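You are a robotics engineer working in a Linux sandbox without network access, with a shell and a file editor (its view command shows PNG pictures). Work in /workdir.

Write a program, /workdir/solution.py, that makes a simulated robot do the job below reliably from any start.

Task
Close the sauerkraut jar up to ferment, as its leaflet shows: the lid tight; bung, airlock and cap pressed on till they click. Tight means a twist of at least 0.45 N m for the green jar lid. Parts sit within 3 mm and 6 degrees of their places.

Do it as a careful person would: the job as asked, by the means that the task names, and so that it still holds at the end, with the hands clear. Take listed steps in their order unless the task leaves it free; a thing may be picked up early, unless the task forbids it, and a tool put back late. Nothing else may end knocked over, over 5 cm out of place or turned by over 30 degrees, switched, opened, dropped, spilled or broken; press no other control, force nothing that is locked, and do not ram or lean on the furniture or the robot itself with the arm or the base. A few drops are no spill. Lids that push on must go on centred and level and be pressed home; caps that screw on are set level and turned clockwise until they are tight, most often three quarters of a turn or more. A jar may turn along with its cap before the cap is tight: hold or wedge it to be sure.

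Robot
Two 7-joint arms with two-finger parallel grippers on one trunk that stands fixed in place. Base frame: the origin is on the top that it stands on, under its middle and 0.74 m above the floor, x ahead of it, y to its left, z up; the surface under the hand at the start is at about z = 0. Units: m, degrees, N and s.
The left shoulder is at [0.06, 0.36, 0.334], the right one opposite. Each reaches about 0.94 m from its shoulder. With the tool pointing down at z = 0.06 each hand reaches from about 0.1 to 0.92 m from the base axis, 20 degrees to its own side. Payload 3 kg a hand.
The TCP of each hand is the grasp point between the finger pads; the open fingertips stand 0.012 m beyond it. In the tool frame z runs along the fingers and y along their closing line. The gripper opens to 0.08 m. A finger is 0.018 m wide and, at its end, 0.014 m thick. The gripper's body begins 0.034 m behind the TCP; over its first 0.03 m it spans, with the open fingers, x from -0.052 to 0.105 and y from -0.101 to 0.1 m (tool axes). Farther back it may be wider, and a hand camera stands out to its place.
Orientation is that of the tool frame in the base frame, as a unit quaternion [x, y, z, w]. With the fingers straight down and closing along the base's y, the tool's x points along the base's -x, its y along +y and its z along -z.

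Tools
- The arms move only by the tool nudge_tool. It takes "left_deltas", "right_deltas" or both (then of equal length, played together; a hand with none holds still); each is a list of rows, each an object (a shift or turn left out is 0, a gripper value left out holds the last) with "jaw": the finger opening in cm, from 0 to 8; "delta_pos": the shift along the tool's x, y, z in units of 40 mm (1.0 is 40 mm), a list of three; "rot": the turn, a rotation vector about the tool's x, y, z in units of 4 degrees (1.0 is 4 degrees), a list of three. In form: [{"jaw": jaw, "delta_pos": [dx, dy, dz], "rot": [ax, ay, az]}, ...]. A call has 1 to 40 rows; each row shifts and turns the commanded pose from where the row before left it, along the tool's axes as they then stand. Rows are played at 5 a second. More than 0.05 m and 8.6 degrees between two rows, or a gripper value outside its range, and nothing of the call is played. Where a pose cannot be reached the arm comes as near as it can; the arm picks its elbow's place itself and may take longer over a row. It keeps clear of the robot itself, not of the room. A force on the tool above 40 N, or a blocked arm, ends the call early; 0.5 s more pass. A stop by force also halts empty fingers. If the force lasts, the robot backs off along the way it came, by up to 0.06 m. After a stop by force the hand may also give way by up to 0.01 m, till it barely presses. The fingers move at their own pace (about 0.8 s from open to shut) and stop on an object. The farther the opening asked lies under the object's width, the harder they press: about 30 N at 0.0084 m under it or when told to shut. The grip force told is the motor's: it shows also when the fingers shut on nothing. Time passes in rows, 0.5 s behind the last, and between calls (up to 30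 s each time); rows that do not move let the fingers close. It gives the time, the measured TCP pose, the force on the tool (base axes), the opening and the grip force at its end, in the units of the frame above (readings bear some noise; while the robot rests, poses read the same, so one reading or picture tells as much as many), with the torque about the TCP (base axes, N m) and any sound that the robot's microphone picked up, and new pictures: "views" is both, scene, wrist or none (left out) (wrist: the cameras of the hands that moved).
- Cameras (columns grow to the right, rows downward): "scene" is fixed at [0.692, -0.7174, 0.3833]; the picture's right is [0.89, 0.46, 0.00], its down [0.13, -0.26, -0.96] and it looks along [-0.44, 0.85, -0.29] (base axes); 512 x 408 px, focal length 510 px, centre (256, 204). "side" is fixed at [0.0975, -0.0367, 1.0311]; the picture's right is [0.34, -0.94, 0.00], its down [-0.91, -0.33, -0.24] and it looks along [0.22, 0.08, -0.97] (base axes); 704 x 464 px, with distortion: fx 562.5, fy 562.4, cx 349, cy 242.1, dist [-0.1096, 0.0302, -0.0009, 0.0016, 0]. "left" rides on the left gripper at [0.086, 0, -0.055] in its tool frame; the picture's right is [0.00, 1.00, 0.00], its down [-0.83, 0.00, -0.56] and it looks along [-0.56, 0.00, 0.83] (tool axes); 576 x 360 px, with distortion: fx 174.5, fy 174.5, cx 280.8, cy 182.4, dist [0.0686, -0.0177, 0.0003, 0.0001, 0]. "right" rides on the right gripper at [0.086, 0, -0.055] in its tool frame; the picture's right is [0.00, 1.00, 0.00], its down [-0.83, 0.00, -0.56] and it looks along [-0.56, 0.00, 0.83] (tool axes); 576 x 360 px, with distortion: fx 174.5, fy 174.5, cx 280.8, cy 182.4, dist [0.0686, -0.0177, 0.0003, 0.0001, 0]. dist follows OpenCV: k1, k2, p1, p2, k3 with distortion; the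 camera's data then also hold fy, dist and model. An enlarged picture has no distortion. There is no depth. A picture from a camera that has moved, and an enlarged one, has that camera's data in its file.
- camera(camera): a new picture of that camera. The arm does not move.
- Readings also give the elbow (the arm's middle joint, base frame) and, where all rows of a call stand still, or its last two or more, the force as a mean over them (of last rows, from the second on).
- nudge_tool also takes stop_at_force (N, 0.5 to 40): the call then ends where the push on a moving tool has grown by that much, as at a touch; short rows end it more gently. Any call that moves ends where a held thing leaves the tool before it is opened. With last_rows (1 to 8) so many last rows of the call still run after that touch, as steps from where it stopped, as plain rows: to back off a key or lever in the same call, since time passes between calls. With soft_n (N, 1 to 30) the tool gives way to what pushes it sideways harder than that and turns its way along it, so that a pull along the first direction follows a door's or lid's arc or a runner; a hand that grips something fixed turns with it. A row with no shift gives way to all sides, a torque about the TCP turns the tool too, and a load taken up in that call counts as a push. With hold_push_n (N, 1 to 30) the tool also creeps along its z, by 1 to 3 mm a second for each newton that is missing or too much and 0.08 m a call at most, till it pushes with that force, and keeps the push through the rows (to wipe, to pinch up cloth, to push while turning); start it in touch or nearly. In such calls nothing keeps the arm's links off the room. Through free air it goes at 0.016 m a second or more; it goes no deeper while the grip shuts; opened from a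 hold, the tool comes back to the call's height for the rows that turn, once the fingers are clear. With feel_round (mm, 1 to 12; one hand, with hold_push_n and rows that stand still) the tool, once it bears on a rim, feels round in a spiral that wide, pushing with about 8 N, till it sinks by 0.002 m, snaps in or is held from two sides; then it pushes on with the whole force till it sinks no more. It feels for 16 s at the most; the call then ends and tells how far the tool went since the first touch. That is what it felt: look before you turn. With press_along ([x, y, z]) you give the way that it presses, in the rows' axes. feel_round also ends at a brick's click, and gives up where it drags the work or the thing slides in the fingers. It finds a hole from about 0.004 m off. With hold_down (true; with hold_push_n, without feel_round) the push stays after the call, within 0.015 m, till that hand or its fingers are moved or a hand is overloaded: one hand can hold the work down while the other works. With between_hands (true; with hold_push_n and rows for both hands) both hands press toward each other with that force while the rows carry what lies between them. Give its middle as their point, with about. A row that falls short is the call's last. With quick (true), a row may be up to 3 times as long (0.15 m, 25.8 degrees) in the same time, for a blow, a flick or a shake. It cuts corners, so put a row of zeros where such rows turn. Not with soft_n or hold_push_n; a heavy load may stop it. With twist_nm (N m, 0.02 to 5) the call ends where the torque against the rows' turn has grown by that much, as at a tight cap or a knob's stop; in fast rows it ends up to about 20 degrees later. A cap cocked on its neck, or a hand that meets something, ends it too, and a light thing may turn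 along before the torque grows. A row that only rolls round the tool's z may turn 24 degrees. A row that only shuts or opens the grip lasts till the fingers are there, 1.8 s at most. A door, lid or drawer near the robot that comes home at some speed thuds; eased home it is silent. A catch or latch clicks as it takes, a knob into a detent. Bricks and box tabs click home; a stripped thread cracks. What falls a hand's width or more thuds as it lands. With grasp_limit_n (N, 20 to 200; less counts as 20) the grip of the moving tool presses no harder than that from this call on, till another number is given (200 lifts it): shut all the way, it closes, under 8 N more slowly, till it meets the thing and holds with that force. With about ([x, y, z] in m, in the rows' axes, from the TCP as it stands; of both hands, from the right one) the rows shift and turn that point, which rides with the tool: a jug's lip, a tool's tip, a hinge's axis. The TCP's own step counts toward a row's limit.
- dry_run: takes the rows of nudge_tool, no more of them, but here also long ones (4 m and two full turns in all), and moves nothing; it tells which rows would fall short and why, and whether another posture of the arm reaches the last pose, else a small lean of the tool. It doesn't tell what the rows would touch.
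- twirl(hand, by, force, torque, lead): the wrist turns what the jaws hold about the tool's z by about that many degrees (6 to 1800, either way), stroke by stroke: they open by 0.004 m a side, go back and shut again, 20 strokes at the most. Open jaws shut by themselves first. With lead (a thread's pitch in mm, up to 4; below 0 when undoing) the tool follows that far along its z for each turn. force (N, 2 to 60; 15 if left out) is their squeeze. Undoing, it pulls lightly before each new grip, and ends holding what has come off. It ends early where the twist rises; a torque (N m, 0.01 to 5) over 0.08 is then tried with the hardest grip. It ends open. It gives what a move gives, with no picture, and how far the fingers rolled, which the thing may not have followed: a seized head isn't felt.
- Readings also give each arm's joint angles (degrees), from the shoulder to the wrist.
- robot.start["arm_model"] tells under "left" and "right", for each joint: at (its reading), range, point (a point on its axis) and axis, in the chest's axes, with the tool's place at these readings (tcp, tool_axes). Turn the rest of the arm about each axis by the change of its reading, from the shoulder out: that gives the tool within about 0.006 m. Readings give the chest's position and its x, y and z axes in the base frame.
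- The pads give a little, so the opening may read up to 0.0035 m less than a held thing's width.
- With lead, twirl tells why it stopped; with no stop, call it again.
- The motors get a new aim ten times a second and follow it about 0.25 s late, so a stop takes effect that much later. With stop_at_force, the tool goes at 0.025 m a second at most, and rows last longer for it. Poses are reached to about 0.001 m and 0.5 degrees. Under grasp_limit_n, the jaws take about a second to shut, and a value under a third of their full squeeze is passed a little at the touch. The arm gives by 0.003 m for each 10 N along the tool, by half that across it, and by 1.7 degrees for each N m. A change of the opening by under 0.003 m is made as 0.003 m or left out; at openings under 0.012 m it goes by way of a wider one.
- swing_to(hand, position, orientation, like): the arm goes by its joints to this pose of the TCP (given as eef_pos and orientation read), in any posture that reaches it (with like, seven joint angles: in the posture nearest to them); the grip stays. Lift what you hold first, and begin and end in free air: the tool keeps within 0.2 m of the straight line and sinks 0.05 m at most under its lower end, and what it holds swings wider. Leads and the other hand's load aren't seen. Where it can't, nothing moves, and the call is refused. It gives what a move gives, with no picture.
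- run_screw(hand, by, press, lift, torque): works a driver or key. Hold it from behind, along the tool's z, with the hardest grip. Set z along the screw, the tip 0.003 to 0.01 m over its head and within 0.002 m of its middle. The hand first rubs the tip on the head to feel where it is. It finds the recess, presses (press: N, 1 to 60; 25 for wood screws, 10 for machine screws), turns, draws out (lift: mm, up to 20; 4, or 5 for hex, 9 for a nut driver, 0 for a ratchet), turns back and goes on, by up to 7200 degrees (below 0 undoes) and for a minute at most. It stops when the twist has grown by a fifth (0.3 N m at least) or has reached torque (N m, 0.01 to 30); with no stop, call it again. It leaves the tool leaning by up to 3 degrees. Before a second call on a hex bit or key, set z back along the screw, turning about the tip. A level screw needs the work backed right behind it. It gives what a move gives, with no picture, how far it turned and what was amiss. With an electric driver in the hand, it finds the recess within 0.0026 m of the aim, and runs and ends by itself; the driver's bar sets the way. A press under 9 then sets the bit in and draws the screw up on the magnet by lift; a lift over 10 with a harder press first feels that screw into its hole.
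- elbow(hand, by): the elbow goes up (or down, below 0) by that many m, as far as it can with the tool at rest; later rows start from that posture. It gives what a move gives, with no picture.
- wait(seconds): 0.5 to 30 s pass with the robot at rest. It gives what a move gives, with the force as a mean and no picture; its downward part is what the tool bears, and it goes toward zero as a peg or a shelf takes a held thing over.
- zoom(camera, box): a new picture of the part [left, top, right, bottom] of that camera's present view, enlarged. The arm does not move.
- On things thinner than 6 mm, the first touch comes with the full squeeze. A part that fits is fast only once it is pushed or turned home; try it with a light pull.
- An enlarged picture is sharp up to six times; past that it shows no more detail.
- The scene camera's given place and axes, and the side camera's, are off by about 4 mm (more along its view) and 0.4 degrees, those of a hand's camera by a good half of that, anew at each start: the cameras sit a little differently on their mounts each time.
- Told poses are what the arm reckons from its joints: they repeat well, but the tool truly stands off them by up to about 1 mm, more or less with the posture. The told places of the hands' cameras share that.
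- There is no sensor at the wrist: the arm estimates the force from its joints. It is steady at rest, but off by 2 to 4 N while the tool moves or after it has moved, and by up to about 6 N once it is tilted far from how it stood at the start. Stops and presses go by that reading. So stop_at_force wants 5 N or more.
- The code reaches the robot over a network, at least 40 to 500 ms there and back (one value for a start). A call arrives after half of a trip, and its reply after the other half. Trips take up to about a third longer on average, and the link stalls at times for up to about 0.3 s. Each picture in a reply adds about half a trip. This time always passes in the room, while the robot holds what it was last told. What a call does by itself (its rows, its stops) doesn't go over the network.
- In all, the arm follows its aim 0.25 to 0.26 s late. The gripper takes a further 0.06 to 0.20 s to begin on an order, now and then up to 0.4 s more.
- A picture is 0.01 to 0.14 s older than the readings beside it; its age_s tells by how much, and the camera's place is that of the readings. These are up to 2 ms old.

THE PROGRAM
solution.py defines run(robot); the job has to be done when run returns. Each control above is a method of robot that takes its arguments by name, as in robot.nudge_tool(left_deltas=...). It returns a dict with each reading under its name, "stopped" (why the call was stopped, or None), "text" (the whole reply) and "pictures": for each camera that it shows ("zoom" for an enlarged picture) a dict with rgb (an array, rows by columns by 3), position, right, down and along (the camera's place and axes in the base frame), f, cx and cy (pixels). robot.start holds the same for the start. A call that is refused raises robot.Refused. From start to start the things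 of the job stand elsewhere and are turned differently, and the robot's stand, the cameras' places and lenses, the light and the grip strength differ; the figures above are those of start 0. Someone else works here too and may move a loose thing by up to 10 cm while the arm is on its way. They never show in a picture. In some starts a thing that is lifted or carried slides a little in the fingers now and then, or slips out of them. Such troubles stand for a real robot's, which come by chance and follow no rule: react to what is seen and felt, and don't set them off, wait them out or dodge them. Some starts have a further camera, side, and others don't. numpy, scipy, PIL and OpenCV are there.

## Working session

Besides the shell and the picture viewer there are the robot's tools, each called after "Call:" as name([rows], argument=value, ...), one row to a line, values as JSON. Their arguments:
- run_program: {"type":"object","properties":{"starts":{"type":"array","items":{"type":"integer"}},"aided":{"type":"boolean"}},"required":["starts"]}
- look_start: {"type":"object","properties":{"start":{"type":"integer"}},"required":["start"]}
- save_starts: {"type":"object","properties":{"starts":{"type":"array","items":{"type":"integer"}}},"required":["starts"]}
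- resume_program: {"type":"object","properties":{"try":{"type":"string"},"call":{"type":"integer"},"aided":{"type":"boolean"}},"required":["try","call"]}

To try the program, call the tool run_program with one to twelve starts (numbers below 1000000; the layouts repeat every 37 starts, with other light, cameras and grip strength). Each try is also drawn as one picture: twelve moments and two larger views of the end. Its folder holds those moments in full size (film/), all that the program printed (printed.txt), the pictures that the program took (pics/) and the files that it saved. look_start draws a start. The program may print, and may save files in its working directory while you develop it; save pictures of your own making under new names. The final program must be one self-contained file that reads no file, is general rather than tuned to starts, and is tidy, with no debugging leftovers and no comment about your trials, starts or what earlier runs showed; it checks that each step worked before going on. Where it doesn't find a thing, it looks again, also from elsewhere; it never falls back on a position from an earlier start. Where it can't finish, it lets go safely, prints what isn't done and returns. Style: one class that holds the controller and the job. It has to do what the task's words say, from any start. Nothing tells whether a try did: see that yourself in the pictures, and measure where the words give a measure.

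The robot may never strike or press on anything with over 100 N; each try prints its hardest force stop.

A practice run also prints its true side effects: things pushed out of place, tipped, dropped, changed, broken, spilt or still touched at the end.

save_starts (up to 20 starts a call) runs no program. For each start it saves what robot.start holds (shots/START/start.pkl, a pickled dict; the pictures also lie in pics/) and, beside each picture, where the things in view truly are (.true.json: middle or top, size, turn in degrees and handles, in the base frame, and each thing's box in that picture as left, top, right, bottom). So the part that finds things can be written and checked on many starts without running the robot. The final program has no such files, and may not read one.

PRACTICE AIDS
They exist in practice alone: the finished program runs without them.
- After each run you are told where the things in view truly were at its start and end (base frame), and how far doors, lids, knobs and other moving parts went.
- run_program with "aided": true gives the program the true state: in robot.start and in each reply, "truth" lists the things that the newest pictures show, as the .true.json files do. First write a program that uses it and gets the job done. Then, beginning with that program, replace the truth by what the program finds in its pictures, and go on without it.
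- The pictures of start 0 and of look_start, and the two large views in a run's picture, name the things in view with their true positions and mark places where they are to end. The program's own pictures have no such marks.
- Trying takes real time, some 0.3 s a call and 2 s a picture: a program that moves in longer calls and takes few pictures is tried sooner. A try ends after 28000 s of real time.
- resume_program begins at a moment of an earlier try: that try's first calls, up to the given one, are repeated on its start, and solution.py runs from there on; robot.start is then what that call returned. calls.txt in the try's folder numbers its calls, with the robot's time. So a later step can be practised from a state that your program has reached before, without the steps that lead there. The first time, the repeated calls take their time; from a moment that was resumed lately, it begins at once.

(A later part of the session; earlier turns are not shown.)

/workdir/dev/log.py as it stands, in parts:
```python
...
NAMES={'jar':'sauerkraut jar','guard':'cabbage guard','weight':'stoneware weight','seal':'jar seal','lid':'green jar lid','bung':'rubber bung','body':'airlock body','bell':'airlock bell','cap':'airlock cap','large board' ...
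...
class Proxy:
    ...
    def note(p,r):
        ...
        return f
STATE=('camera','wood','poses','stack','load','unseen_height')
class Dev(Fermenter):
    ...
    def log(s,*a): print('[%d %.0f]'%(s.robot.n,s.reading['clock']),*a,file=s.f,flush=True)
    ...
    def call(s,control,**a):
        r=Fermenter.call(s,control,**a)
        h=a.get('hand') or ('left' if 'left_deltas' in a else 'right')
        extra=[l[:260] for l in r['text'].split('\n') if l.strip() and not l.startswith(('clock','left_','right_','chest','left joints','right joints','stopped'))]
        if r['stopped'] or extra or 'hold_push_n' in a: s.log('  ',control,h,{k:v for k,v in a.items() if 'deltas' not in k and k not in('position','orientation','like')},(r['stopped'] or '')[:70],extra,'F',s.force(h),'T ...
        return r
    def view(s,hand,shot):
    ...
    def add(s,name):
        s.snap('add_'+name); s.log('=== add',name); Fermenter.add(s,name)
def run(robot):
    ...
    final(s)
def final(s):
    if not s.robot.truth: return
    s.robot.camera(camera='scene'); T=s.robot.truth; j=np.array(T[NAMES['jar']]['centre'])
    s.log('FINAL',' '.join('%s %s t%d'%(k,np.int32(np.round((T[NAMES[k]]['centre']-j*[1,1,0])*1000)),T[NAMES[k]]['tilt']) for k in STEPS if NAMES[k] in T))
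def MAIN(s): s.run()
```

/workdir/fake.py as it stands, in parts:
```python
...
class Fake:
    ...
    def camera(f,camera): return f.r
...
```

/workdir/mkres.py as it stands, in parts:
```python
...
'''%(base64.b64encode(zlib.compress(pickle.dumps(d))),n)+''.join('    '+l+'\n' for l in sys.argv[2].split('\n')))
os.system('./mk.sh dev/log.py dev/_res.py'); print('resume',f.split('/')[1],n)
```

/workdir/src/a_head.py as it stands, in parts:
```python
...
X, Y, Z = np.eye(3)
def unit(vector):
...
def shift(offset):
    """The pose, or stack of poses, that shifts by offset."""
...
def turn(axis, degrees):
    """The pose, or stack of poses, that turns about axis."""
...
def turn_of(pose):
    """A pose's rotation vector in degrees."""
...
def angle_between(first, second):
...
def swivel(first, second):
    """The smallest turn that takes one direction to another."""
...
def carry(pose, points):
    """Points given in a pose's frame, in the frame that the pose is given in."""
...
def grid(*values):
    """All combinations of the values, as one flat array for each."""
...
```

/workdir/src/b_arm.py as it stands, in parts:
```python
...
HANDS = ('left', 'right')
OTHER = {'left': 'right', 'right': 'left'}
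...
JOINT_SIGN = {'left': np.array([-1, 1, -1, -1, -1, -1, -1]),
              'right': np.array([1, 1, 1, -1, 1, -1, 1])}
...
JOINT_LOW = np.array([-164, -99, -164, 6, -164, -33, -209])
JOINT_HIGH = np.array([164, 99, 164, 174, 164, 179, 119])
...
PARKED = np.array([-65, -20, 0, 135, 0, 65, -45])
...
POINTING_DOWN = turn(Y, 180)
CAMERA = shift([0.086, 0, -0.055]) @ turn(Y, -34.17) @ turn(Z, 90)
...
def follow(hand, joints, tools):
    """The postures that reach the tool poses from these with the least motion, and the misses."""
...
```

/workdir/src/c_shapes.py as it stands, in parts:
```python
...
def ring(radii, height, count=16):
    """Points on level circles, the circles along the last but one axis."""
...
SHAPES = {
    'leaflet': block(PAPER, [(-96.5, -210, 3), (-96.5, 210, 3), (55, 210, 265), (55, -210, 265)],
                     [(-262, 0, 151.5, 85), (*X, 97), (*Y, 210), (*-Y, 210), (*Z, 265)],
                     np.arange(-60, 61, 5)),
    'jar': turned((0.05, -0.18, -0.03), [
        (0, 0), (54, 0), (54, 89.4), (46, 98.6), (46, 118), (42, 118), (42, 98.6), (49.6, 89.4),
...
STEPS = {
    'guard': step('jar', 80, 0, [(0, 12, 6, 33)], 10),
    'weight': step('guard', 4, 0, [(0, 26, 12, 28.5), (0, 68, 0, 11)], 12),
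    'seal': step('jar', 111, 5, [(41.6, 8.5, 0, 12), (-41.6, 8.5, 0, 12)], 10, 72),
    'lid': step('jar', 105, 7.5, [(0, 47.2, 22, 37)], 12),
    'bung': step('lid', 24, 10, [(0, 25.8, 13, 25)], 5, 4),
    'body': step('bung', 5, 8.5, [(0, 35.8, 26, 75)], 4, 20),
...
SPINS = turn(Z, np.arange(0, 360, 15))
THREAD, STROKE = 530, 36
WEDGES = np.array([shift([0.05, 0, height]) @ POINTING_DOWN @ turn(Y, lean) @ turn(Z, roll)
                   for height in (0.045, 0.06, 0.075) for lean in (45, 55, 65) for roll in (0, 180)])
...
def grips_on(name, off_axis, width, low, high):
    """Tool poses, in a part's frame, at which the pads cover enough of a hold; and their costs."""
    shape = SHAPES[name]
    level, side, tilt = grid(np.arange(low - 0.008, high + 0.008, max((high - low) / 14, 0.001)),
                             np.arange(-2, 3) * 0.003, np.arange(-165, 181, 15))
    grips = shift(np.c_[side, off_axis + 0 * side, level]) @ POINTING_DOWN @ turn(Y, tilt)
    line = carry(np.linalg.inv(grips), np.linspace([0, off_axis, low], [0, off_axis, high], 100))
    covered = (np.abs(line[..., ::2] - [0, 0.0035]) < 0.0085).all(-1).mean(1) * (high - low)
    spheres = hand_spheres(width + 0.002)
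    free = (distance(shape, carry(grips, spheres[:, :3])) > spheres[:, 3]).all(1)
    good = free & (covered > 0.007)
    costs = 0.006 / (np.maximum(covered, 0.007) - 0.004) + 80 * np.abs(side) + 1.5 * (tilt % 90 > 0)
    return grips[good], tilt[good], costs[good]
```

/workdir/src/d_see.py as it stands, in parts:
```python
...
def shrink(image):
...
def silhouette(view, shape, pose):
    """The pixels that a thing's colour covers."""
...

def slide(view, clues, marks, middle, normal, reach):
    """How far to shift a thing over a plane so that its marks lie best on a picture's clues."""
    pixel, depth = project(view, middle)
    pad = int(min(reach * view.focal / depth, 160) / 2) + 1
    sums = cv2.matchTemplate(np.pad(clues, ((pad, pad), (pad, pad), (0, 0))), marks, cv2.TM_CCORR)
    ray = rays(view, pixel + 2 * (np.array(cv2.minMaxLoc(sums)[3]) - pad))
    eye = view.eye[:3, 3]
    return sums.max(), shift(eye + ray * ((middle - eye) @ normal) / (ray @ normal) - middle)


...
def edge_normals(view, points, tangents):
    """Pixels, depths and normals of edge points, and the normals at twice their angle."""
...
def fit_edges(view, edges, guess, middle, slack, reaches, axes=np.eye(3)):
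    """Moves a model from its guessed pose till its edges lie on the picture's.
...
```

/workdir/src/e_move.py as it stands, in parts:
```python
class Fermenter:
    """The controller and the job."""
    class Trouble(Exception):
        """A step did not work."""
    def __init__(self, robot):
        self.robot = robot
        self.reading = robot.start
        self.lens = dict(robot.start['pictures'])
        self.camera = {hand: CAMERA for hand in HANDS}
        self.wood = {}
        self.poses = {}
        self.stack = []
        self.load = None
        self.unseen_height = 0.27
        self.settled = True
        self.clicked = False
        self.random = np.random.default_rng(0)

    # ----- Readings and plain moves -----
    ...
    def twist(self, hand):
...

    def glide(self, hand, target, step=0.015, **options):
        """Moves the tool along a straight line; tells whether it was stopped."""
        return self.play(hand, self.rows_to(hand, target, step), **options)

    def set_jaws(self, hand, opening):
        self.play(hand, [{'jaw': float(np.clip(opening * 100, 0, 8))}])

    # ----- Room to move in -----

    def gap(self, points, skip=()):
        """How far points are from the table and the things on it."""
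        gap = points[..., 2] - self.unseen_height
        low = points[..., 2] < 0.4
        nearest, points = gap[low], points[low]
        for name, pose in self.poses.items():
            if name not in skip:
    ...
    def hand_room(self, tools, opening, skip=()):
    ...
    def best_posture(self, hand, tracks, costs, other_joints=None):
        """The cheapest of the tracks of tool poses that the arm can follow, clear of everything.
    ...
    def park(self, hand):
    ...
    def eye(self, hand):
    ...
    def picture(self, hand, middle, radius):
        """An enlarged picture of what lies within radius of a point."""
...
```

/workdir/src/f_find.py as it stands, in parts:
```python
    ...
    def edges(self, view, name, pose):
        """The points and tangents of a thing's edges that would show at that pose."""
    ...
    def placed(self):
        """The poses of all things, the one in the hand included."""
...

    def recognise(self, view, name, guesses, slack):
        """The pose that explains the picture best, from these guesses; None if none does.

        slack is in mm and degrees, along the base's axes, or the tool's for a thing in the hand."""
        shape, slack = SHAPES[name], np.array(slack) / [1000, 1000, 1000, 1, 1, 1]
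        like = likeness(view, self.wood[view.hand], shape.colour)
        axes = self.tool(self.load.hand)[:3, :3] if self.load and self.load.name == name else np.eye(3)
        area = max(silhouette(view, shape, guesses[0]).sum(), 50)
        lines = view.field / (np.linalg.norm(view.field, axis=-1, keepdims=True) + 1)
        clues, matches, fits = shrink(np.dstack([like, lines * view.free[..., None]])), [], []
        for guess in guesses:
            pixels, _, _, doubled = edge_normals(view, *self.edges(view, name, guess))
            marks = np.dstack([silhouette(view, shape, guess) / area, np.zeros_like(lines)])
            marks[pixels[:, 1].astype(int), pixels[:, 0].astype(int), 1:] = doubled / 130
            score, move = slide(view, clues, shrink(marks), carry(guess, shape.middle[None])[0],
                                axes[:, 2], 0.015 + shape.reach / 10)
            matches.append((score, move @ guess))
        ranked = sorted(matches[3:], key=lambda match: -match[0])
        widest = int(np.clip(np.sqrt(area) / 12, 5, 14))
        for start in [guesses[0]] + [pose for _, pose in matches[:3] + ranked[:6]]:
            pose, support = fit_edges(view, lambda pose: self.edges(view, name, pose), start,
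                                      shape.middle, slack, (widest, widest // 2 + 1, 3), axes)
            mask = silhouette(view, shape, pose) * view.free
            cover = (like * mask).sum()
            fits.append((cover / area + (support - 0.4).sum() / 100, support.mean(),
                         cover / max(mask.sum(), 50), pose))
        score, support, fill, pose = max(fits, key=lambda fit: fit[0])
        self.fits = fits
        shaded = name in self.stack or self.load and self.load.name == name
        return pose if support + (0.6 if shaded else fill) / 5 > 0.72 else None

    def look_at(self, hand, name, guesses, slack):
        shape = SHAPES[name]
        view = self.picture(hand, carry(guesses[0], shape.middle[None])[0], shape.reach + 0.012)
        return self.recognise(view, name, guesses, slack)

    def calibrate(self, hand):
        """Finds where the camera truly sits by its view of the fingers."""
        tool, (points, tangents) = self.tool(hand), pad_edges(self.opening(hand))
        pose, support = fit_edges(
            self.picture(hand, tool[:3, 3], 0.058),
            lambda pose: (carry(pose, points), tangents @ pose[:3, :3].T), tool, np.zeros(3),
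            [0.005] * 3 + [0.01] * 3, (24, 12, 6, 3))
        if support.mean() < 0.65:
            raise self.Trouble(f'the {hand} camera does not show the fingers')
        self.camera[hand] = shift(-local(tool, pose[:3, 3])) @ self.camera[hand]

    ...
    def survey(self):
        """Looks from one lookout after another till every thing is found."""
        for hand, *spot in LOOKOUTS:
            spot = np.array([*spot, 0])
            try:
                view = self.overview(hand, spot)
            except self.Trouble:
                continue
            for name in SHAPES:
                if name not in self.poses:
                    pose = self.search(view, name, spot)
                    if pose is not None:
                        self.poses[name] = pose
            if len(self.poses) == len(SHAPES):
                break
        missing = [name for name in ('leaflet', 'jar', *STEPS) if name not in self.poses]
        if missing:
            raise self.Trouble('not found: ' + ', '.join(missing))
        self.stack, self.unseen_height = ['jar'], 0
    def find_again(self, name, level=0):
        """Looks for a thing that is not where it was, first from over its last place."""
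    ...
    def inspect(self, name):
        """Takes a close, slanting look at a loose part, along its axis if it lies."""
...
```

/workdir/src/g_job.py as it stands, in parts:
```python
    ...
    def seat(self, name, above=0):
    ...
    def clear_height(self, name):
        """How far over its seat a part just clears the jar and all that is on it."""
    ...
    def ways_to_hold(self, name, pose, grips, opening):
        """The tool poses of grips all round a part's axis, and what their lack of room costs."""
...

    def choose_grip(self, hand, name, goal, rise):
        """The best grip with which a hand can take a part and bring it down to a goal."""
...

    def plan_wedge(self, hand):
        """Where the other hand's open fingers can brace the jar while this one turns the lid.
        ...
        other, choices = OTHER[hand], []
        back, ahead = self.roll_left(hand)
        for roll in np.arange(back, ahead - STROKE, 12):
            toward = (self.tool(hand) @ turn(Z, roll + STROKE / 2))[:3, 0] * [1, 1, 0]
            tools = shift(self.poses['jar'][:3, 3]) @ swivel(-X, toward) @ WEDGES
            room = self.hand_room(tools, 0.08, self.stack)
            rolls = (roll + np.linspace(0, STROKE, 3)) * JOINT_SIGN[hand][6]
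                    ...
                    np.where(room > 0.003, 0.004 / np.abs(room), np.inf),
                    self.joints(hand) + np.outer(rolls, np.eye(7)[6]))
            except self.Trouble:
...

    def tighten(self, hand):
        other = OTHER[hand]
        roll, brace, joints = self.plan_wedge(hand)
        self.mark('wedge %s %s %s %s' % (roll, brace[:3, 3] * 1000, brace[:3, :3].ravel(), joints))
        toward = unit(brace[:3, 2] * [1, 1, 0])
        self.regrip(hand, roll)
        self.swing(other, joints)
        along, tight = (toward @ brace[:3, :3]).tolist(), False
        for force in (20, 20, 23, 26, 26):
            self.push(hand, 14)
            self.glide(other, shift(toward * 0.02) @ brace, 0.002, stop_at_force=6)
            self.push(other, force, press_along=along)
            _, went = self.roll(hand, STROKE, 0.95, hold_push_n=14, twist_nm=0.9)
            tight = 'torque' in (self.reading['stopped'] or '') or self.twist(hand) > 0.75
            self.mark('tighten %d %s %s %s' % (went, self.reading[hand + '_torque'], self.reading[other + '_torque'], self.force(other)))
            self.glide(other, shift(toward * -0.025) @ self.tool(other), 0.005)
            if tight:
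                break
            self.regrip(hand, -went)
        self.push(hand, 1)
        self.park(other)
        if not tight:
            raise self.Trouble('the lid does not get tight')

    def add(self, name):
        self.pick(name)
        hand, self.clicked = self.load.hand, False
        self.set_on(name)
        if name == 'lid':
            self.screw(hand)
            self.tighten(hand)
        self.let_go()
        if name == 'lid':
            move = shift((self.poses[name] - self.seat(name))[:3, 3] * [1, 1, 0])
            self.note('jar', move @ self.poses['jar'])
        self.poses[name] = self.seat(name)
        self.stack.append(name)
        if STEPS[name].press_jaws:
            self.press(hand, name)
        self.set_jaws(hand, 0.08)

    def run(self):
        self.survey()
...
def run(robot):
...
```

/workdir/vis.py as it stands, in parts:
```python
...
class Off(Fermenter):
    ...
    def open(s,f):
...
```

View /workdir/m.png

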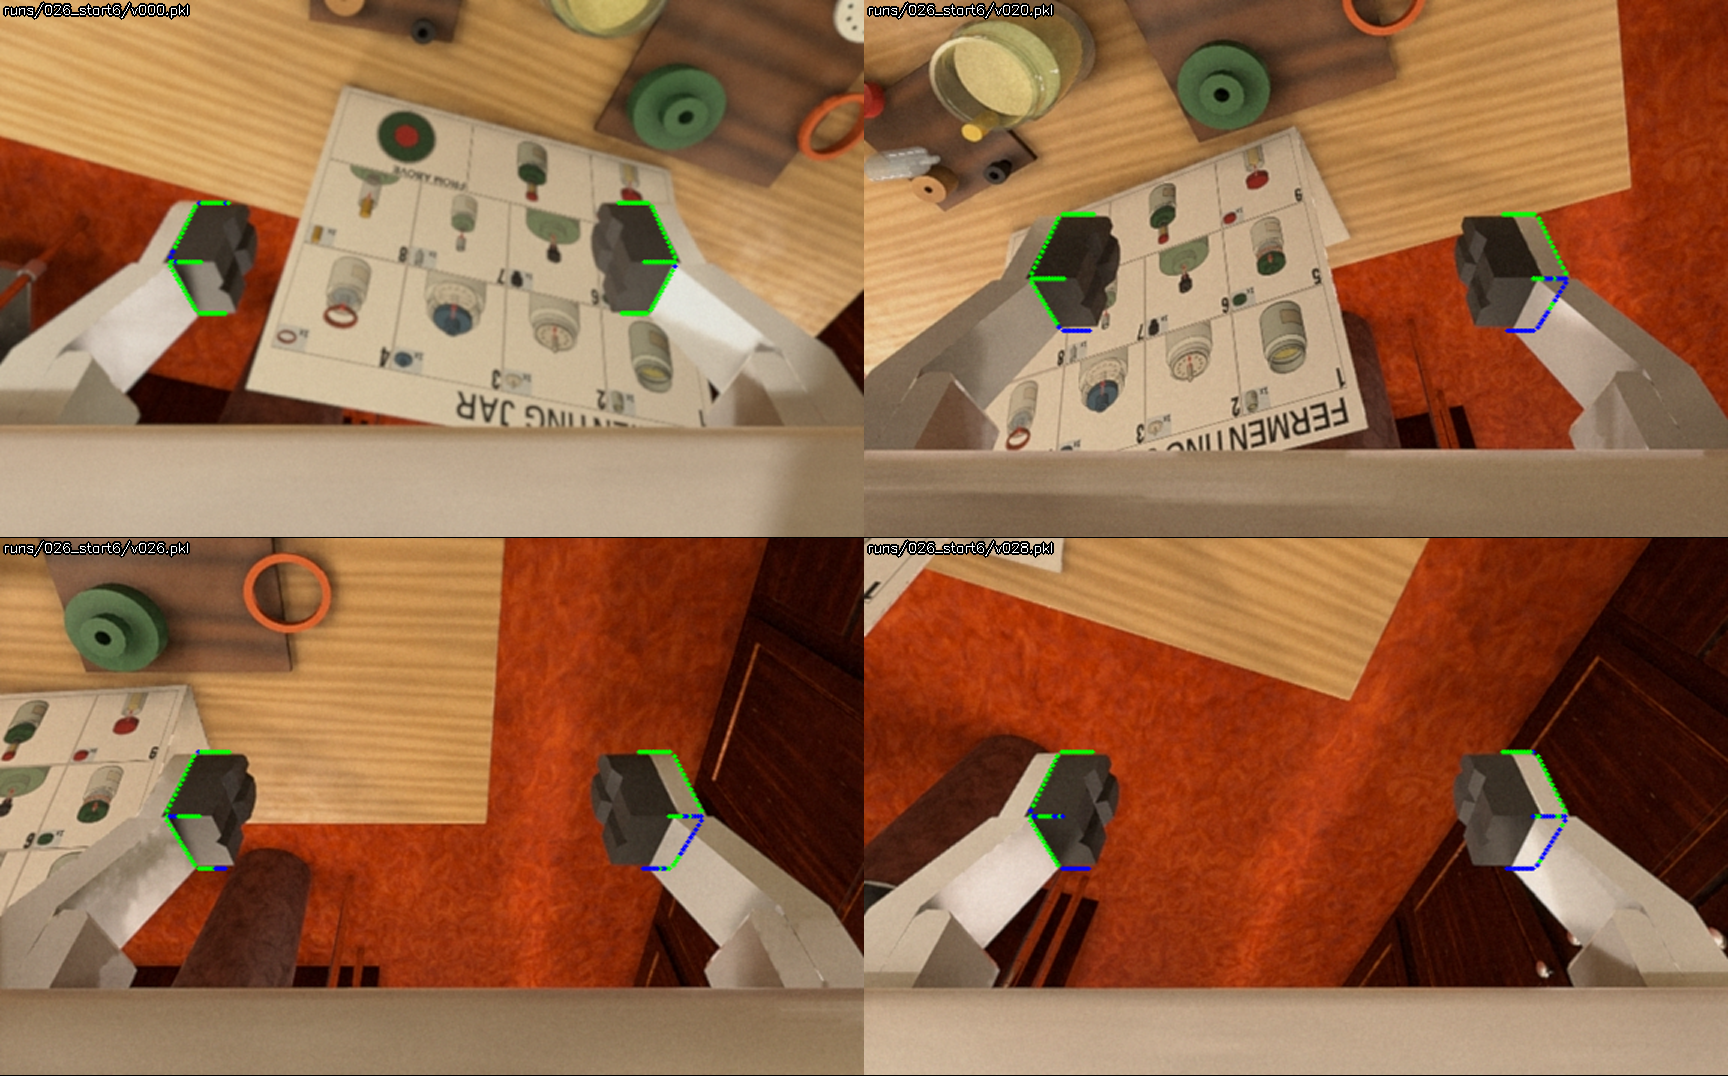

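```bash
cd /workdir; cp -r src src_old1; python - <<'E'
p='src/f_find.py'; s=open(p).read()
a=s.index("        pose, support = fit_edges(\n            self.picture(hand, tool[:3, 3], 0.058)"); b=s.index("        if support.mean() < 0.65")
s=s[:a]+'''        view = self.picture(hand, tool[:3, 3], 0.058)
        pose, support = max(
            (fit_edges(view, lambda pose: (carry(pose, points), tangents @ pose[:3, :3].T), guess,
                       np.zeros(3), [0.02] * 3 + [0.01] * 3, (14, 7, 3))
             for guess in tool @ shift(np.transpose(grid(*[[-0.003, 0, 0.003]] * 3)))),
            key=lambda fit: fit[1].mean())
'''+s[b:]
s=s.replace("if len(self.poses) == len(SHAPES):","if len(self.poses) == len(SHAPES) and len(self.wood) == 2:")
# in-hand: no template slide
a=s.index("        axes = self.tool(self.load.hand)[:3, :3] if"); b=s.index("    def look_at")
s=s[:a]+'''        held = bool(self.load) and self.load.name == name
        axes = self.tool(view.hand)[:3, :3] if held else np.eye(3)
        area = max(silhouette(view, shape, guesses[0]).sum(), 50)
        if not held and name not in self.stack[1:]:
            guesses = [guesses[0]] + self.best_matches(view, name, guesses, like, area)
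        widest, fits = int(np.clip(np.sqrt(area) / 12, 5, 14)), []
        for start in guesses:
            pose, support = fit_edges(view, lambda pose: self.edges(view, name, pose), start,
                                      shape.middle, slack, (widest, widest // 2 + 1, 3), axes)
            mask = silhouette(view, shape, pose) * view.free
            cover = (like * mask).sum()
            fits.append((cover / area + (support - 0.4).sum() / 100, support.mean(),
                         cover / max(mask.sum(), 50), pose))
        score, support, fill, pose = max(fits, key=lambda fit: fit[0])
        self.fits = fits
        return pose if support + (0.6 if held or name in self.stack else fill) / 5 > 0.72 else None

'''+s[b:]
s=s.replace("if not held and name not in self.stack[1:]:","if not held:")
s=s.replace("    def recognise(self",'''    def best_matches(self, view, name, guesses, like, area):
        """The first few and the most telling of the guesses, each shifted to where it fits best."""
        shape, matches = SHAPES[name], []
        lines = view.field / (np.linalg.norm(view.field, axis=-1, keepdims=True) + 1)
        clues = shrink(np.dstack([like, lines * view.free[..., None]]))
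        for guess in guesses:
            pixels, _, _, doubled = edge_normals(view, *self.edges(view, name, guess))
            marks = np.dstack([silhouette(view, shape, guess) / area, np.zeros_like(lines)])
            marks[pixels[:, 1].astype(int), pixels[:, 0].astype(int), 1:] = doubled / 130
            score, move = slide(view, clues, shrink(marks), carry(guess, shape.middle[None])[0],
                                0.015 + shape.reach / 10)
            matches.append((score, move @ guess))
        ranked = sorted(matches[3:], key=lambda match: -match[0])
        return [pose for _, pose in matches[:3] + ranked[:6]]

    def recognise(self''')
open(p,'w').write(s)
p='src/d_see.py'; s=open(p).read()
s=s.replace("def slide(view, clues, marks, middle, normal, reach):","def slide(view, clues, marks, middle, reach):").replace("shift a thing over a plane so","shift a thing, on its level, so")
s=s.replace("ray * ((middle - eye) @ normal) / (ray @ normal) - middle","ray * (middle - eye)[2] / min(ray[2], -0.05) - middle")
open(p,'w').write(s)

p='src/c_shapes.py'; s=open(p).read()
s=s.replace("13, 25)], 5, 4)","13, 25)], 8, 4)")
s=s.replace("THREAD, STROKE = 530, 36","PITCH, THREAD, STROKE = 0.005, 530, 36")
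s=s.replace("    costs = 0.006 / (np.maximum(covered, 0.007) - 0.004) + 80 * np.abs(side) + 1.5 * (tilt % 90 > 0)",
"""    costs = (0.006 / (np.maximum(covered, 0.007) - 0.004) + 80 * np.abs(side)
             + 4 * (tilt % 90 > 0) + 1.5 * (tilt > 20))""")
open(p,'w').write(s)

p='src/e_move.py'; s=open(p).read()
s=s.replace('''    # ----- Room to move in''','''    def lift(self, hand, height):
        self.glide(hand, shift(Z * height) @ self.tool(hand))

    def bear_on(self, hand, way, newtons):
        """Moves on in small steps till the tool pushes that hard, or something clicks home.

        The arm sags under the load, so the steps give way to what pushes it sideways."""
        for _ in range(16):
            force = self.force(hand)
            missing, sideways = newtons + force @ way, force - (force @ way) * way
            if missing < 1 or self.clicked:
                break
            step = way * np.clip(missing * 0.0002, 0.0008, 0.003) + sideways * 0.00008 * abs(way[2])
            if self.play(hand, [{'delta_pos': (step @ self.tool(hand)[:3, :3] / 0.12).tolist()}] * 3):
                break

    # ----- Room to move in''')
open(p,'w').write(s)

p='src/g_job.py'; s=open(p).read()
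a=s.index("    def choose_grip")
s=s[:a]+'''    def choose_grip(self, name, pose, goal, rise):
        """The best grip with which a hand can take a part and bring it down to a goal, or None."""
        options, choices = [], []
        for hold in STEPS[name].holds:
            grips, tilts, costs = grips_on(name, *hold)
            width = hold[1]
            puts, put_costs = self.ways_to_hold(name, goal, grips, width + 0.005)
            for play, extra in ((0.012, 0), (0.005, 0.7)):
                opening = min(width + play, 0.08)
                takes, take_costs = self.ways_to_hold(name, pose, grips, opening)
                totals = costs + extra + take_costs.min(1) + put_costs.min(1) / 3
                for tilt in np.unique(tilts[np.isfinite(totals)]):
                    best = np.where(tilts == tilt, totals, np.inf).argmin()
                    options += [SimpleNamespace(
                        rank=totals[best], cost=costs[best] + extra, width=width, opening=opening,
                        takes=takes[best], take_costs=take_costs[best], puts=puts[best], hand=hand,
                        put_costs=put_costs[best] / 3) for hand in HANDS]
        for grip in sorted(options, key=lambda option: option.rank):
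            if len(choices) == 8 or any(cost < grip.rank + 2 for cost, _ in choices):
                break
            try:
                cost, spin, grip.joints = self.best_posture(
                    grip.hand, shift([Z * 0.07, Z * 0]) @ grip.takes[:, None], grip.take_costs, PARKED)
                cost += self.best_posture(
                    grip.hand, shift([Z * rise, Z * 0]) @ grip.puts[:, None], grip.put_costs, PARKED)[0]
            except self.Trouble:
                continue
            grip.pose = np.linalg.inv(pose) @ grip.takes[spin]
            choices.append((cost + grip.cost, grip))
        return min(choices, key=lambda choice: choice[0], default=(0, None))[1]

    def holds(self, hand, width):
        """Whether the fingers press on something of about this width."""
        return (-0.01 < self.opening(hand) - width < 0.003 and self.opening(hand) > 0.003
                and self.reading[f'{hand}_grip_force'] > 4)

    def take(self, name, grip):
        hand = grip.hand
        self.park(OTHER[hand])
        self.swing(hand, grip.joints)
        pose = self.look_at(hand, name, [self.poses[name]], (3, 3, 2, 3, 3, 3))
        if pose is None:
            raise self.Trouble(f'the {name} is not where it was')
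        self.note(name, pose)
        tool = pose @ grip.pose
        if self.hand_room(tool, grip.opening, (name,)) < -0.002:
            raise self.Trouble(f'there is no room for the fingers at the {name}')
        self.set_jaws(hand, grip.opening)
        for height in (0.035, 0):
            if self.glide(hand, shift(Z * height) @ tool, 0.004, stop_at_force=7):
                break
        if np.linalg.norm(self.tool(hand)[:3, 3] - tool[:3, 3]) > 0.003:
            raise self.Trouble(f'the fingers met something on their way to the {name}')
        self.set_jaws(hand, grip.width - STEPS[name].squeeze)
        self.mark('closed at %s %s' % (self.opening(hand), self.reading[f'{hand}_grip_force']))
        if not self.holds(hand, grip.width):
            self.set_jaws(hand, grip.opening)
            raise self.Trouble(f'the fingers did not close on the {name}')
        self.load = SimpleNamespace(hand=hand, name=name, pose=np.linalg.inv(grip.pose), width=grip.width)
        del self.poses[name]
        self.lift(hand, 0.07)

    def pick(self, name):
        self.inspect(name)
        loose = STEPS[name].loose
        grip = self.choose_grip(name, self.poses[name], self.seat(name, loose),
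                                self.clear_height(name) + 0.025 - loose)
        if not grip:
            raise self.Trouble(f'the {name} cannot be gripped as it lies')
        if grip.pose[2, 0] > BLIND:
            self.hover(grip.hand)
            self.check_host(grip.hand, name)
        self.take(name, grip)

    # ----- Putting it on -----

    def holding(self, goal):
        """The tool pose, turned as little as can be, that puts the load's axis on a goal's."""
        held = self.tool(self.load.hand) @ self.load.pose
        turned_to = swivel(held[:3, 2], goal[:3, 2]) @ shift(-held[:3, 3]) @ self.tool(self.load.hand)
        return shift(goal[:3, 3]) @ turned_to

    def off_seat(self, name):
        """How far a part is beside its seat and above it, and how much it leans."""
        pose = np.linalg.inv(self.seat(name)) @ self.placed()[name]
        return np.hypot(*pose[:2, 3]), pose[2, 3], angle_between(pose[:3, 2], Z)

    def carry_over(self, goal, rise):
        """Brings the load to that far above a goal, in a posture from which it can go down."""
        hand, name = self.load.hand, self.load.name
        tools, costs = self.ways_to_hold(name, shift(Z * 0.004) @ goal,
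                                         np.linalg.inv(self.load.pose)[None], self.load.width + 0.005)
        tracks = shift([Z * (rise - 0.004), Z * -0.004]) @ tools[0, :, None]
        self.swing(hand, self.best_posture(hand, tracks, costs[0])[2])

    def check_load(self):
        """Measures how the part sits between the fingers; it may have slid or swung in them."""
        hand, name = self.load.hand, self.load.name
        tool = self.tool(hand)
        squash = self.opening(hand) / self.load.width if name == 'bung' else 1
        frame = tool @ np.diag([1, squash, 1, 1])
        drop, swing = grid(np.arange(0, 0.018, 0.0035), (0, -12, 12))
        slides = shift(np.outer(drop, -tool[2, :3] * [1, 0, 1])) @ turn(Y, swing)
        pose = self.look_at(hand, name, frame @ slides @ self.load.pose, (3, 1, 3, 2, 8, 2))
        if pose is None:
            raise self.Trouble(f'the {name} does not sit right in the fingers')
        self.load.pose = (np.linalg.inv(tool) @ pose @ np.linalg.inv(frame @ self.load.pose)
                          @ tool @ self.load.pose)

    def check_host(self, hand, name):
        """Measures the thing that a part goes on; looks for the jar if it has been moved."""
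        host = STEPS[name].host
        lean = 2 if host == 'body' else 0.3
        pose = self.look_at(hand, host, [self.poses[host]], (5, 5, 1.5, lean, lean, lean))
        if pose is None:
            mark = [other for other in self.stack if SHAPES[other].radius > 0.03][-1]
            self.find_again(mark, self.poses[mark][2, 3])
            raise self.Trouble('the jar is not where it was')
        self.note(host, pose)

    def set_on(self, name):
        """Lines the load up over its seat, lowers it till it rests there and lets it go."""
        hand, step, clear = self.load.hand, STEPS[name], self.clear_height(name)
        self.carry_over(self.seat(name, step.loose), clear + 0.025 - step.loose)
        self.check_load()
        if np.linalg.inv(self.load.pose)[2, 0] < BLIND + 0.1:
            self.check_host(hand, name)
        lowest = step.loose if name == 'bell' else -0.004
        for offset in [0 * X, 0 * X, *ring(0.0016, 0, 5)[0]]:
            for _ in range(2):
                if self.glide(hand, self.holding(shift(offset) @ self.seat(name, clear)), 0.004,
                              stop_at_force=7) and self.off_seat(name)[1] > clear + 0.002:
                    raise self.Trouble(f'the {name} met something over the jar')
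            touched = self.glide(hand, self.holding(shift(offset) @ self.seat(name, lowest)), 0.0018,
                                 stop_at_force=6)
            self.mark('set on %.1f' % (1000 * self.off_seat(name)[1]))
            if not touched and name != 'bell':
                raise self.Trouble(f'the {name} finds no seat')
            if self.off_seat(name)[1] < step.loose + 0.0025:
                return self.let_go()
        raise self.Trouble(f'the {name} does not go down to its seat')

    def let_go(self):
        hand, name = self.load.hand, self.load.name
        self.poses[name], width = self.placed()[name], self.load.width
        self.load = None
        self.set_jaws(hand, width + 0.007)
        self.lift(hand, 0.06)
        self.set_jaws(hand, 0.08)

    # ----- Pressing it home -----

    def hover(self, hand):
        """Brings a hand, pointing down, over the jar and all that is on it."""
        foot = self.poses['jar'][:3, 3]
        top = max(pose[2, 3] + SHAPES[name].height for name, pose in self.poses.items()
                  if SHAPES[name].table is not None and np.hypot(*(pose[:2, 3] - foot[:2])) < 0.05)
        tracks = shift([foot + Z * (top + 0.055), foot + Z * top]) @ (SPINS @ POINTING_DOWN)[:, None]
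        tool = self.tool(hand)
        if tool[2, 2] < -0.99 and np.linalg.norm(tool[:3, 3] - tracks[0, 0, :3, 3]) < 0.05:
            self.glide(hand, shift(tracks[0, 0, :3, 3]) @ swivel(tool[:3, 2], -Z) @ shift(-tool[:3, 3]) @ tool)
        else:
            self.park(OTHER[hand])
            self.swing(hand, self.best_posture(hand, tracks, np.zeros(len(tracks)))[2])

    def check_seat(self, hand, name):
        """Looks at a part on the jar and at its host; tells how far it is off its seat."""
        self.hover(hand)
        self.check_host(hand, name)
        guesses = [self.seat(name, above) for above in (0, STEPS[name].loose)] + [self.poses[name]]
        pose = self.look_at(hand, name, guesses, (3, 3, 3, 4, 4, 4))
        if pose is None:
            raise self.Trouble(f'the {name} is not on its seat')
        self.poses[name] = pose
        self.mark('off seat %s %s' % (name, np.array(self.off_seat(name)) * [1000, 1000, 1]))
        return self.off_seat(name)

    def upright(self, hand, point):
        """The tool pose at a point, pointing down and rolled as it is now."""
        tool = self.tool(hand)
        return shift(point) @ swivel(tool[:3, 2], -Z) @ shift(-tool[:3, 3]) @ tool

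    def press(self, hand, name):
        """Presses a part home with both fingertips on its top."""
        top = carry(self.poses[name], Z[None] * SHAPES[name].height)[0] + 0.012 * Z
        self.set_jaws(hand, STEPS[name].press_jaws)
        self.glide(hand, self.upright(hand, top + 0.004 * Z), 0.008, stop_at_force=8)
        self.glide(hand, self.upright(hand, top - 0.003 * Z), 0.001)
        self.bear_on(hand, -Z, 25 if name == 'seal' else 34)
        force, height = self.force(hand)[2], self.tool(hand)[2, 3] - 0.012 - SHAPES[name].height
        self.mark('press %s: %.1f' % (self.force(hand), 1000 * (height - self.seat(name)[2, 3])))
        self.glide(hand, shift(Z * 0.012) @ self.tool(hand), 0.003)
        self.lift(hand, 0.04)
        self.set_jaws(hand, 0.08)
        if not self.clicked and (name != 'seal' or height > self.seat(name)[2, 3] + 0.002):
            raise self.Trouble(f'the {name} does not go home')

    # ----- The lid -----

    def roll(self, hand, degrees, pace, lead=0, **options):
        """Turns the tool about its z, along which it goes by lead a turn; tells how far it went."""
        before, count = self.tool(hand), int(abs(degrees) / pace) + 1
        row = {'rot': [0, 0, degrees / count / 4], 'delta_pos': [0, 0, lead * degrees / count / 14.4]}
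        self.play(hand, [row] * count, **options)
        return turn_of(np.linalg.inv(before @ turn(Z, degrees / 2)) @ self.tool(hand))[2] + degrees / 2

    def roll_left(self, hand):
        """How far the wrist can still turn counter-clockwise and clockwise."""
        ends = np.array([JOINT_LOW[6] + 12, JOINT_HIGH[6] - 12]) - self.joints(hand)[6]
        return np.sort(ends * JOINT_SIGN[hand][6])

    def grip_lid(self, hand, roll):
        """Turns the wrist over the lid, and takes the lid by its knob."""
        self.roll(hand, roll, 20)
        knob = self.poses['lid'][:3, 3] + 0.0355 * Z
        self.glide(hand, self.upright(hand, knob + 0.02 * Z))
        self.glide(hand, self.upright(hand, knob), 0.004, stop_at_force=7)
        self.set_jaws(hand, 0)
        if not self.holds(hand, STEPS['lid'].holds[0, 1]):
            raise self.Trouble('the fingers did not close on the lid')
        self.glide(hand, shift(Z * -0.0012) @ self.tool(hand))

    def leave_lid(self, hand):
        """Lets the lid go and looks how high it stands."""
        move = shift((self.tool(hand) - self.poses['lid'])[:3, 3] - 0.035 * Z)
        self.set_jaws(hand, 0.08)
        self.lift(hand, 0.05)
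        self.poses['lid'] = move @ self.poses['lid']
        self.note('jar', shift(move[:3, 3] * [1, 1, 0]) @ self.poses['jar'])
        return self.check_seat(hand, 'lid')[1]

    def screw(self, hand):
        """Turns the lid down its thread till it is about to meet the seal."""
        for _ in range(5):
            self.grip_lid(hand, max(self.roll_left(hand)[0], -self.thread_left))
            stroke = min(self.roll_left(hand)[1], self.thread_left, 300)
            self.thread_left -= self.roll(hand, stroke, 8, PITCH, twist_nm=0.6)
            self.mark('screw %d %s %s' % (self.thread_left, self.force(hand), self.tool(hand)[2, 3]))
            height = self.leave_lid(hand)
            self.thread_left = max(self.thread_left, (height - 0.002) / PITCH * 360)
            if self.thread_left < 10 or self.reading['stopped'] and height < 0.002:
                return
        raise self.Trouble('the lid does not go down its thread')

'''+s[s.index("    def plan_wedge"):s.index("    def tighten")]+'''    def tighten(self, hand):
        """Twists the lid tight while the other hand wedges the jar."""
        other = OTHER[hand]
        for force in (19, 19, 22, 22, 25, 25):
            roll, brace, joints = self.plan_wedge(hand)
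            self.mark('wedge %s %s %s %s' % (roll, brace[:3, 3] * 1000, brace[:3, 2], joints))
            toward = unit(brace[:3, 2] * [1, 1, 0])
            self.grip_lid(hand, roll)
            self.swing(other, joints)
            self.bear_on(hand, -Z, 12)
            self.glide(other, shift(toward * 0.015) @ brace, 0.002, stop_at_force=6)
            self.bear_on(other, toward, force)
            self.mark('braced %s %s' % (self.force(hand), self.force(other)))
            went = self.roll(hand, STROKE, 0.95, PITCH, twist_nm=0.9)
            tight = 'torque' in (self.reading['stopped'] or '') or self.twist(hand) > 0.75
            self.mark('tighten %d %s %s %s' % (went, self.reading[hand + '_torque'], self.reading[other + '_torque'], self.force(other)))
            self.glide(other, shift(toward * -0.03) @ self.tool(other), 0.003)
            self.park(other)
            if self.leave_lid(hand) < 0.002 and tight:
                return
        raise self.Trouble('the lid does not get tight')

    # ----- The job -----

    def make_fast(self, hand, name):
        """Screws or presses a part home that has been set on, and checks how it sits."""
        beside, above, lean = self.check_seat(hand, name)
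        if name == 'lid':
            self.screw(hand)
            self.tighten(hand)
        elif STEPS[name].press_jaws:
            self.press(hand, name)
            beside, above, lean = self.check_seat(hand, name)
        self.poses[name] = shift(self.poses[name][:3, 3] * [1, 1, 0] + self.seat(name)[:3, 3] * Z)
        self.stack.append(name)

    def add(self, name):
        self.pick(name)
        hand, self.clicked, self.thread_left = self.load.hand, False, THREAD
        self.set_on(name)
        self.make_fast(hand, name)

'''+s[s.index("    def run(self)"):]
s=s.replace("""            tools = shift(self.poses['jar'][:3, 3]) @ swivel(-X, toward) @ WEDGES""","""            tools = shift(self.poses['jar'][:3, 3]) @ swivel(-X, toward) @ WEDGES""")
s=s.replace("""        back, ahead = self.roll_left(hand)
        for roll in np.arange(back, ahead - STROKE, 12):
""","""        back, ahead = self.roll_left(hand)
        gripping = self.upright(hand, self.poses['lid'][:3, 3] + 0.035 * Z)
        posture = follow(hand, self.joints(hand)[None], gripping[None])[0]
        for roll in np.arange(back, ahead - STROKE, 12):
""").replace("self.joints(hand) + np.outer(rolls, np.eye(7)[6]))","posture + np.outer(rolls, np.eye(7)[6]))")
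s=s.replace("self.glide(hand, shift(tracks[0, 0, :3, 3]) @ swivel(tool[:3, 2], -Z) @ shift(-tool[:3, 3]) @ tool)","self.glide(hand, self.upright(hand, tracks[0, 0, :3, 3]))")
open(p,'w').write(s)
p='src/c_shapes.py'; s=open(p).read()
s=s.replace("PITCH, THREAD","BLIND = 0.35\nPITCH, THREAD")
open(p,'w').write(s)
p='dev/log.py'; s=open(p).read()
s=s.replace("s.log('=== add',name); Fermenter.add(s,name)","s.log('=== add',name); Fermenter.add(s,name); final(s,[k for k in ('guard','weight',name) if k in s.stack],False)")
s=s.replace("def final(s):","def final(s,names=STEPS,pic=True):").replace("    s.robot.camera(camera='scene'); T=","    if pic: s.robot.camera(camera='scene')\n    T=").replace("s.log('FINAL',","s.log('FINAL' if pic else 'now',").replace("for k in STEPS if NAMES[k] in T","for k in dict.fromkeys(names) if NAMES[k] in T")
s=s.replace("STATE=('camera',","STATE=('thread_left','clicked','camera',")
s=s.replace("""        h=a.get('hand') or""","""        if control=='swing_to': print(s.robot.n,a['hand'],np.array(a['like']),s.joints(a['hand']),file=s.g,flush=True)
        h=a.get('hand') or""").replace("s.nv=0;","s.nv=0; s.g=open('swings.txt','w');")
open(p,'w').write(s)
p='src/e_move.py'; s=open(p).read()
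s=s.replace("        self.clicked = False\n","        self.clicked = False\n        self.thread_left = THREAD\n")
open(p,'w').write(s)
E
cat > t19.py <<'E'
from vis import *
for f in ('runs/026_start6/v020.pkl','runs/026_start6/v026.pkl','runs/026_start6/v029.pkl','runs/026_start3/v000.pkl','runs/026_start6/v000.pkl'):
    o=Off(); v=o.open(f); o.picture=lambda *a:v; t=time.time(); o.calibrate(v.hand); print((CAMERA-o.camera[v.hand])[:3,3]*1000,time.time()-t)
for f in sorted(glob.glob('runs/02[3-6]*/v*.pkl')):
    d=pickle.load(open(f,'rb'))
    if d.get('by')!='check_load': continue
    o=Off(); o.__dict__.update(d['state']); v=o.open(f); o.picture=lambda *a:v; t=time.time(); old=o.load.pose; n=o.load.name; m=SHAPES[n].middle[None]; o.load.width=[w for w in STEPS[n].holds[:,1] if w>d['opening']-0.003][0]
    try: o.check_load()
    except Exception as e: print(e)
    b=max(o.fits,key=lambda f:f[0]); print(f[5:],n,'%.2f %.2f %.2f'%b[:3],(carry(o.load.pose,m)-carry(old,m))[0]*1000,turn_of(swivel(old[:3,2],o.load.pose[:3,2])),'err',(carry(b[3],m)[0]-d['truth'][NAMES[n]]['centre'])*1000,'%.1fs'%(time.time()-t))
E
python t19.py
```

```text
[-2.18 -2.41  3.5 ] 0.12159371376037598
[-2.12 -2.47  3.44] 0.11549139022827148
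[-2.21 -2.45  3.52] 0.11866188049316406
[ 4.39  1.75 -2.97] 0.12599468231201172
[-0.14 -1.61  5.41] 0.1342918872833252
023_start15/v002.pkl bung 1.07 0.80 0.48 [0.36 0.14 0.35] [-0.48 -0.03  0.  ] err [-0.18 -0.84  0.55] 0.4s
024_start15/v002.pkl bung 1.39 0.80 0.84 [0.43 0.1  0.46] [0.   0.13 0.  ] err [-0.03 -0.56  0.14] 0.4s
024_start15/v006.pkl body 0.71 0.65 0.85 [-0.73 -0.02 -0.07] [-0.03  0.38  0.11] err [ 0.92 -0.51  0.12] 0.3s
025_start15/v002.pkl bell 0.24 0.99 -0.16 [-0.38  0.14 -0.29] [-0.04  0.13  0.  ] err [0.24 0.42 0.49] 0.2s
025_start15/v006.pkl cap 1.10 0.99 0.75 [ 0.26  0.13 -0.31] [ 0.22  0.29 -0.13] err [ 0.87 -0.33 -0.16] 0.3s
026_start0/v025.pkl guard 0.50 0.93 -0.04 [-1.5   0.08  0.23] [ 0.15 -0.36 -0.09] err [ 0.09 -0.41  0.32] 0.3s
026_start0/v029.pkl weight 0.72 0.72 0.26 [4.55 0.5  9.94] [-0.48 -1.4   0.28] err [-1.07 -0.39  1.05] 0.3s
026_start1/v023.pkl guard 0.42 0.93 0.39 [ 0.23  0.2  -0.03] [0.1  0.29 0.18] err [-0.39  0.23 -0.24] 0.2s
026_start3/v027.pkl guard 1.01 0.85 0.76 [-0.24  0.08  0.12] [-0.3  0.2 -0. ] err [-0.15  0.46  0.35] 0.3s
026_start3/v031.pkl weight 1.12 0.77 0.76 [ 1.65 -0.01  0.1 ] [-0.03  0.82  0.02] err [0.29 0.49 0.93] 0.3s
026_start3/v035.pkl seal 0.83 0.88 0.17 [-0.49 -0.41  0.24] [ 0.13 -0.22  0.  ] err [-0.09 -0.49  0.1 ] 0.3s
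026_start3/v039.pkl lid 0.94 0.89 0.35 [-0.43  0.07  0.48] [-0.12  0.3  -0.  ] err [-0.53  0.32 -0.74] 0.3s
026_start3/v047.pkl bung 1.18 0.67 0.86 [1.52 0.07 2.25] [-0.09 -0.33  0.02] err [ 0.17 -0.16  0.54] 0.4s
026_start3/v051.pkl body 0.61 0.70 0.48 [-0.99  0.4  -0.46] [ 0.   -0.86 -0.54] err [-0.47  0.91 -0.29] 0.3s
026_start4/v026.pkl guard 0.73 0.88 0.81 [ 0.08  0.12 -0.42] [-0.17  0.37 -0.17] err [0.33 0.01 0.49] 0.3s
026_start4/v030.pkl weight 0.86 0.86 0.42 [-0.28  0.01  0.76] [ 0.23  0.42 -0.06] err [-0.89  0.63  0.58] 0.3s
026_start4/v034.pkl seal 1.12 0.89 0.55 [0.04 0.5  0.18] [-0.71 -0.39 -0.  ] err [0.2  0.67 0.16] 0.4s
026_start4/v038.pkl lid 0.98 0.91 0.39 [0.24 0.19 0.41] [-0.13  0.3   0.  ] err [0.97 0.54 0.54] 0.4s
026_start5/v026.pkl guard 1.31 0.91 0.85 [ 0.21 -0.38 -1.14] [ 0.04 -0.2  -0.02] err [ 0.01  0.95 -0.15] 0.3s
026_start5/v030.pkl weight 1.07 0.72 0.81 [ 0.74 -0.    1.08] [-0.34  1.25  0.2 ] err [-0.72  0.47  0.83] 0.4s
026_start5/v034.pkl seal 1.12 0.91 0.51 [-0.51  0.    0.04] [ 0.04 -0.21 -0.  ] err [-0.59 -0.82 -0.  ] 0.4s
026_start5/v038.pkl lid 1.07 0.89 0.50 [-0.54 -0.4   3.38] [ 0.1  -0.62  0.  ] err [-0.8  -0.04  0.16] 0.4s
```

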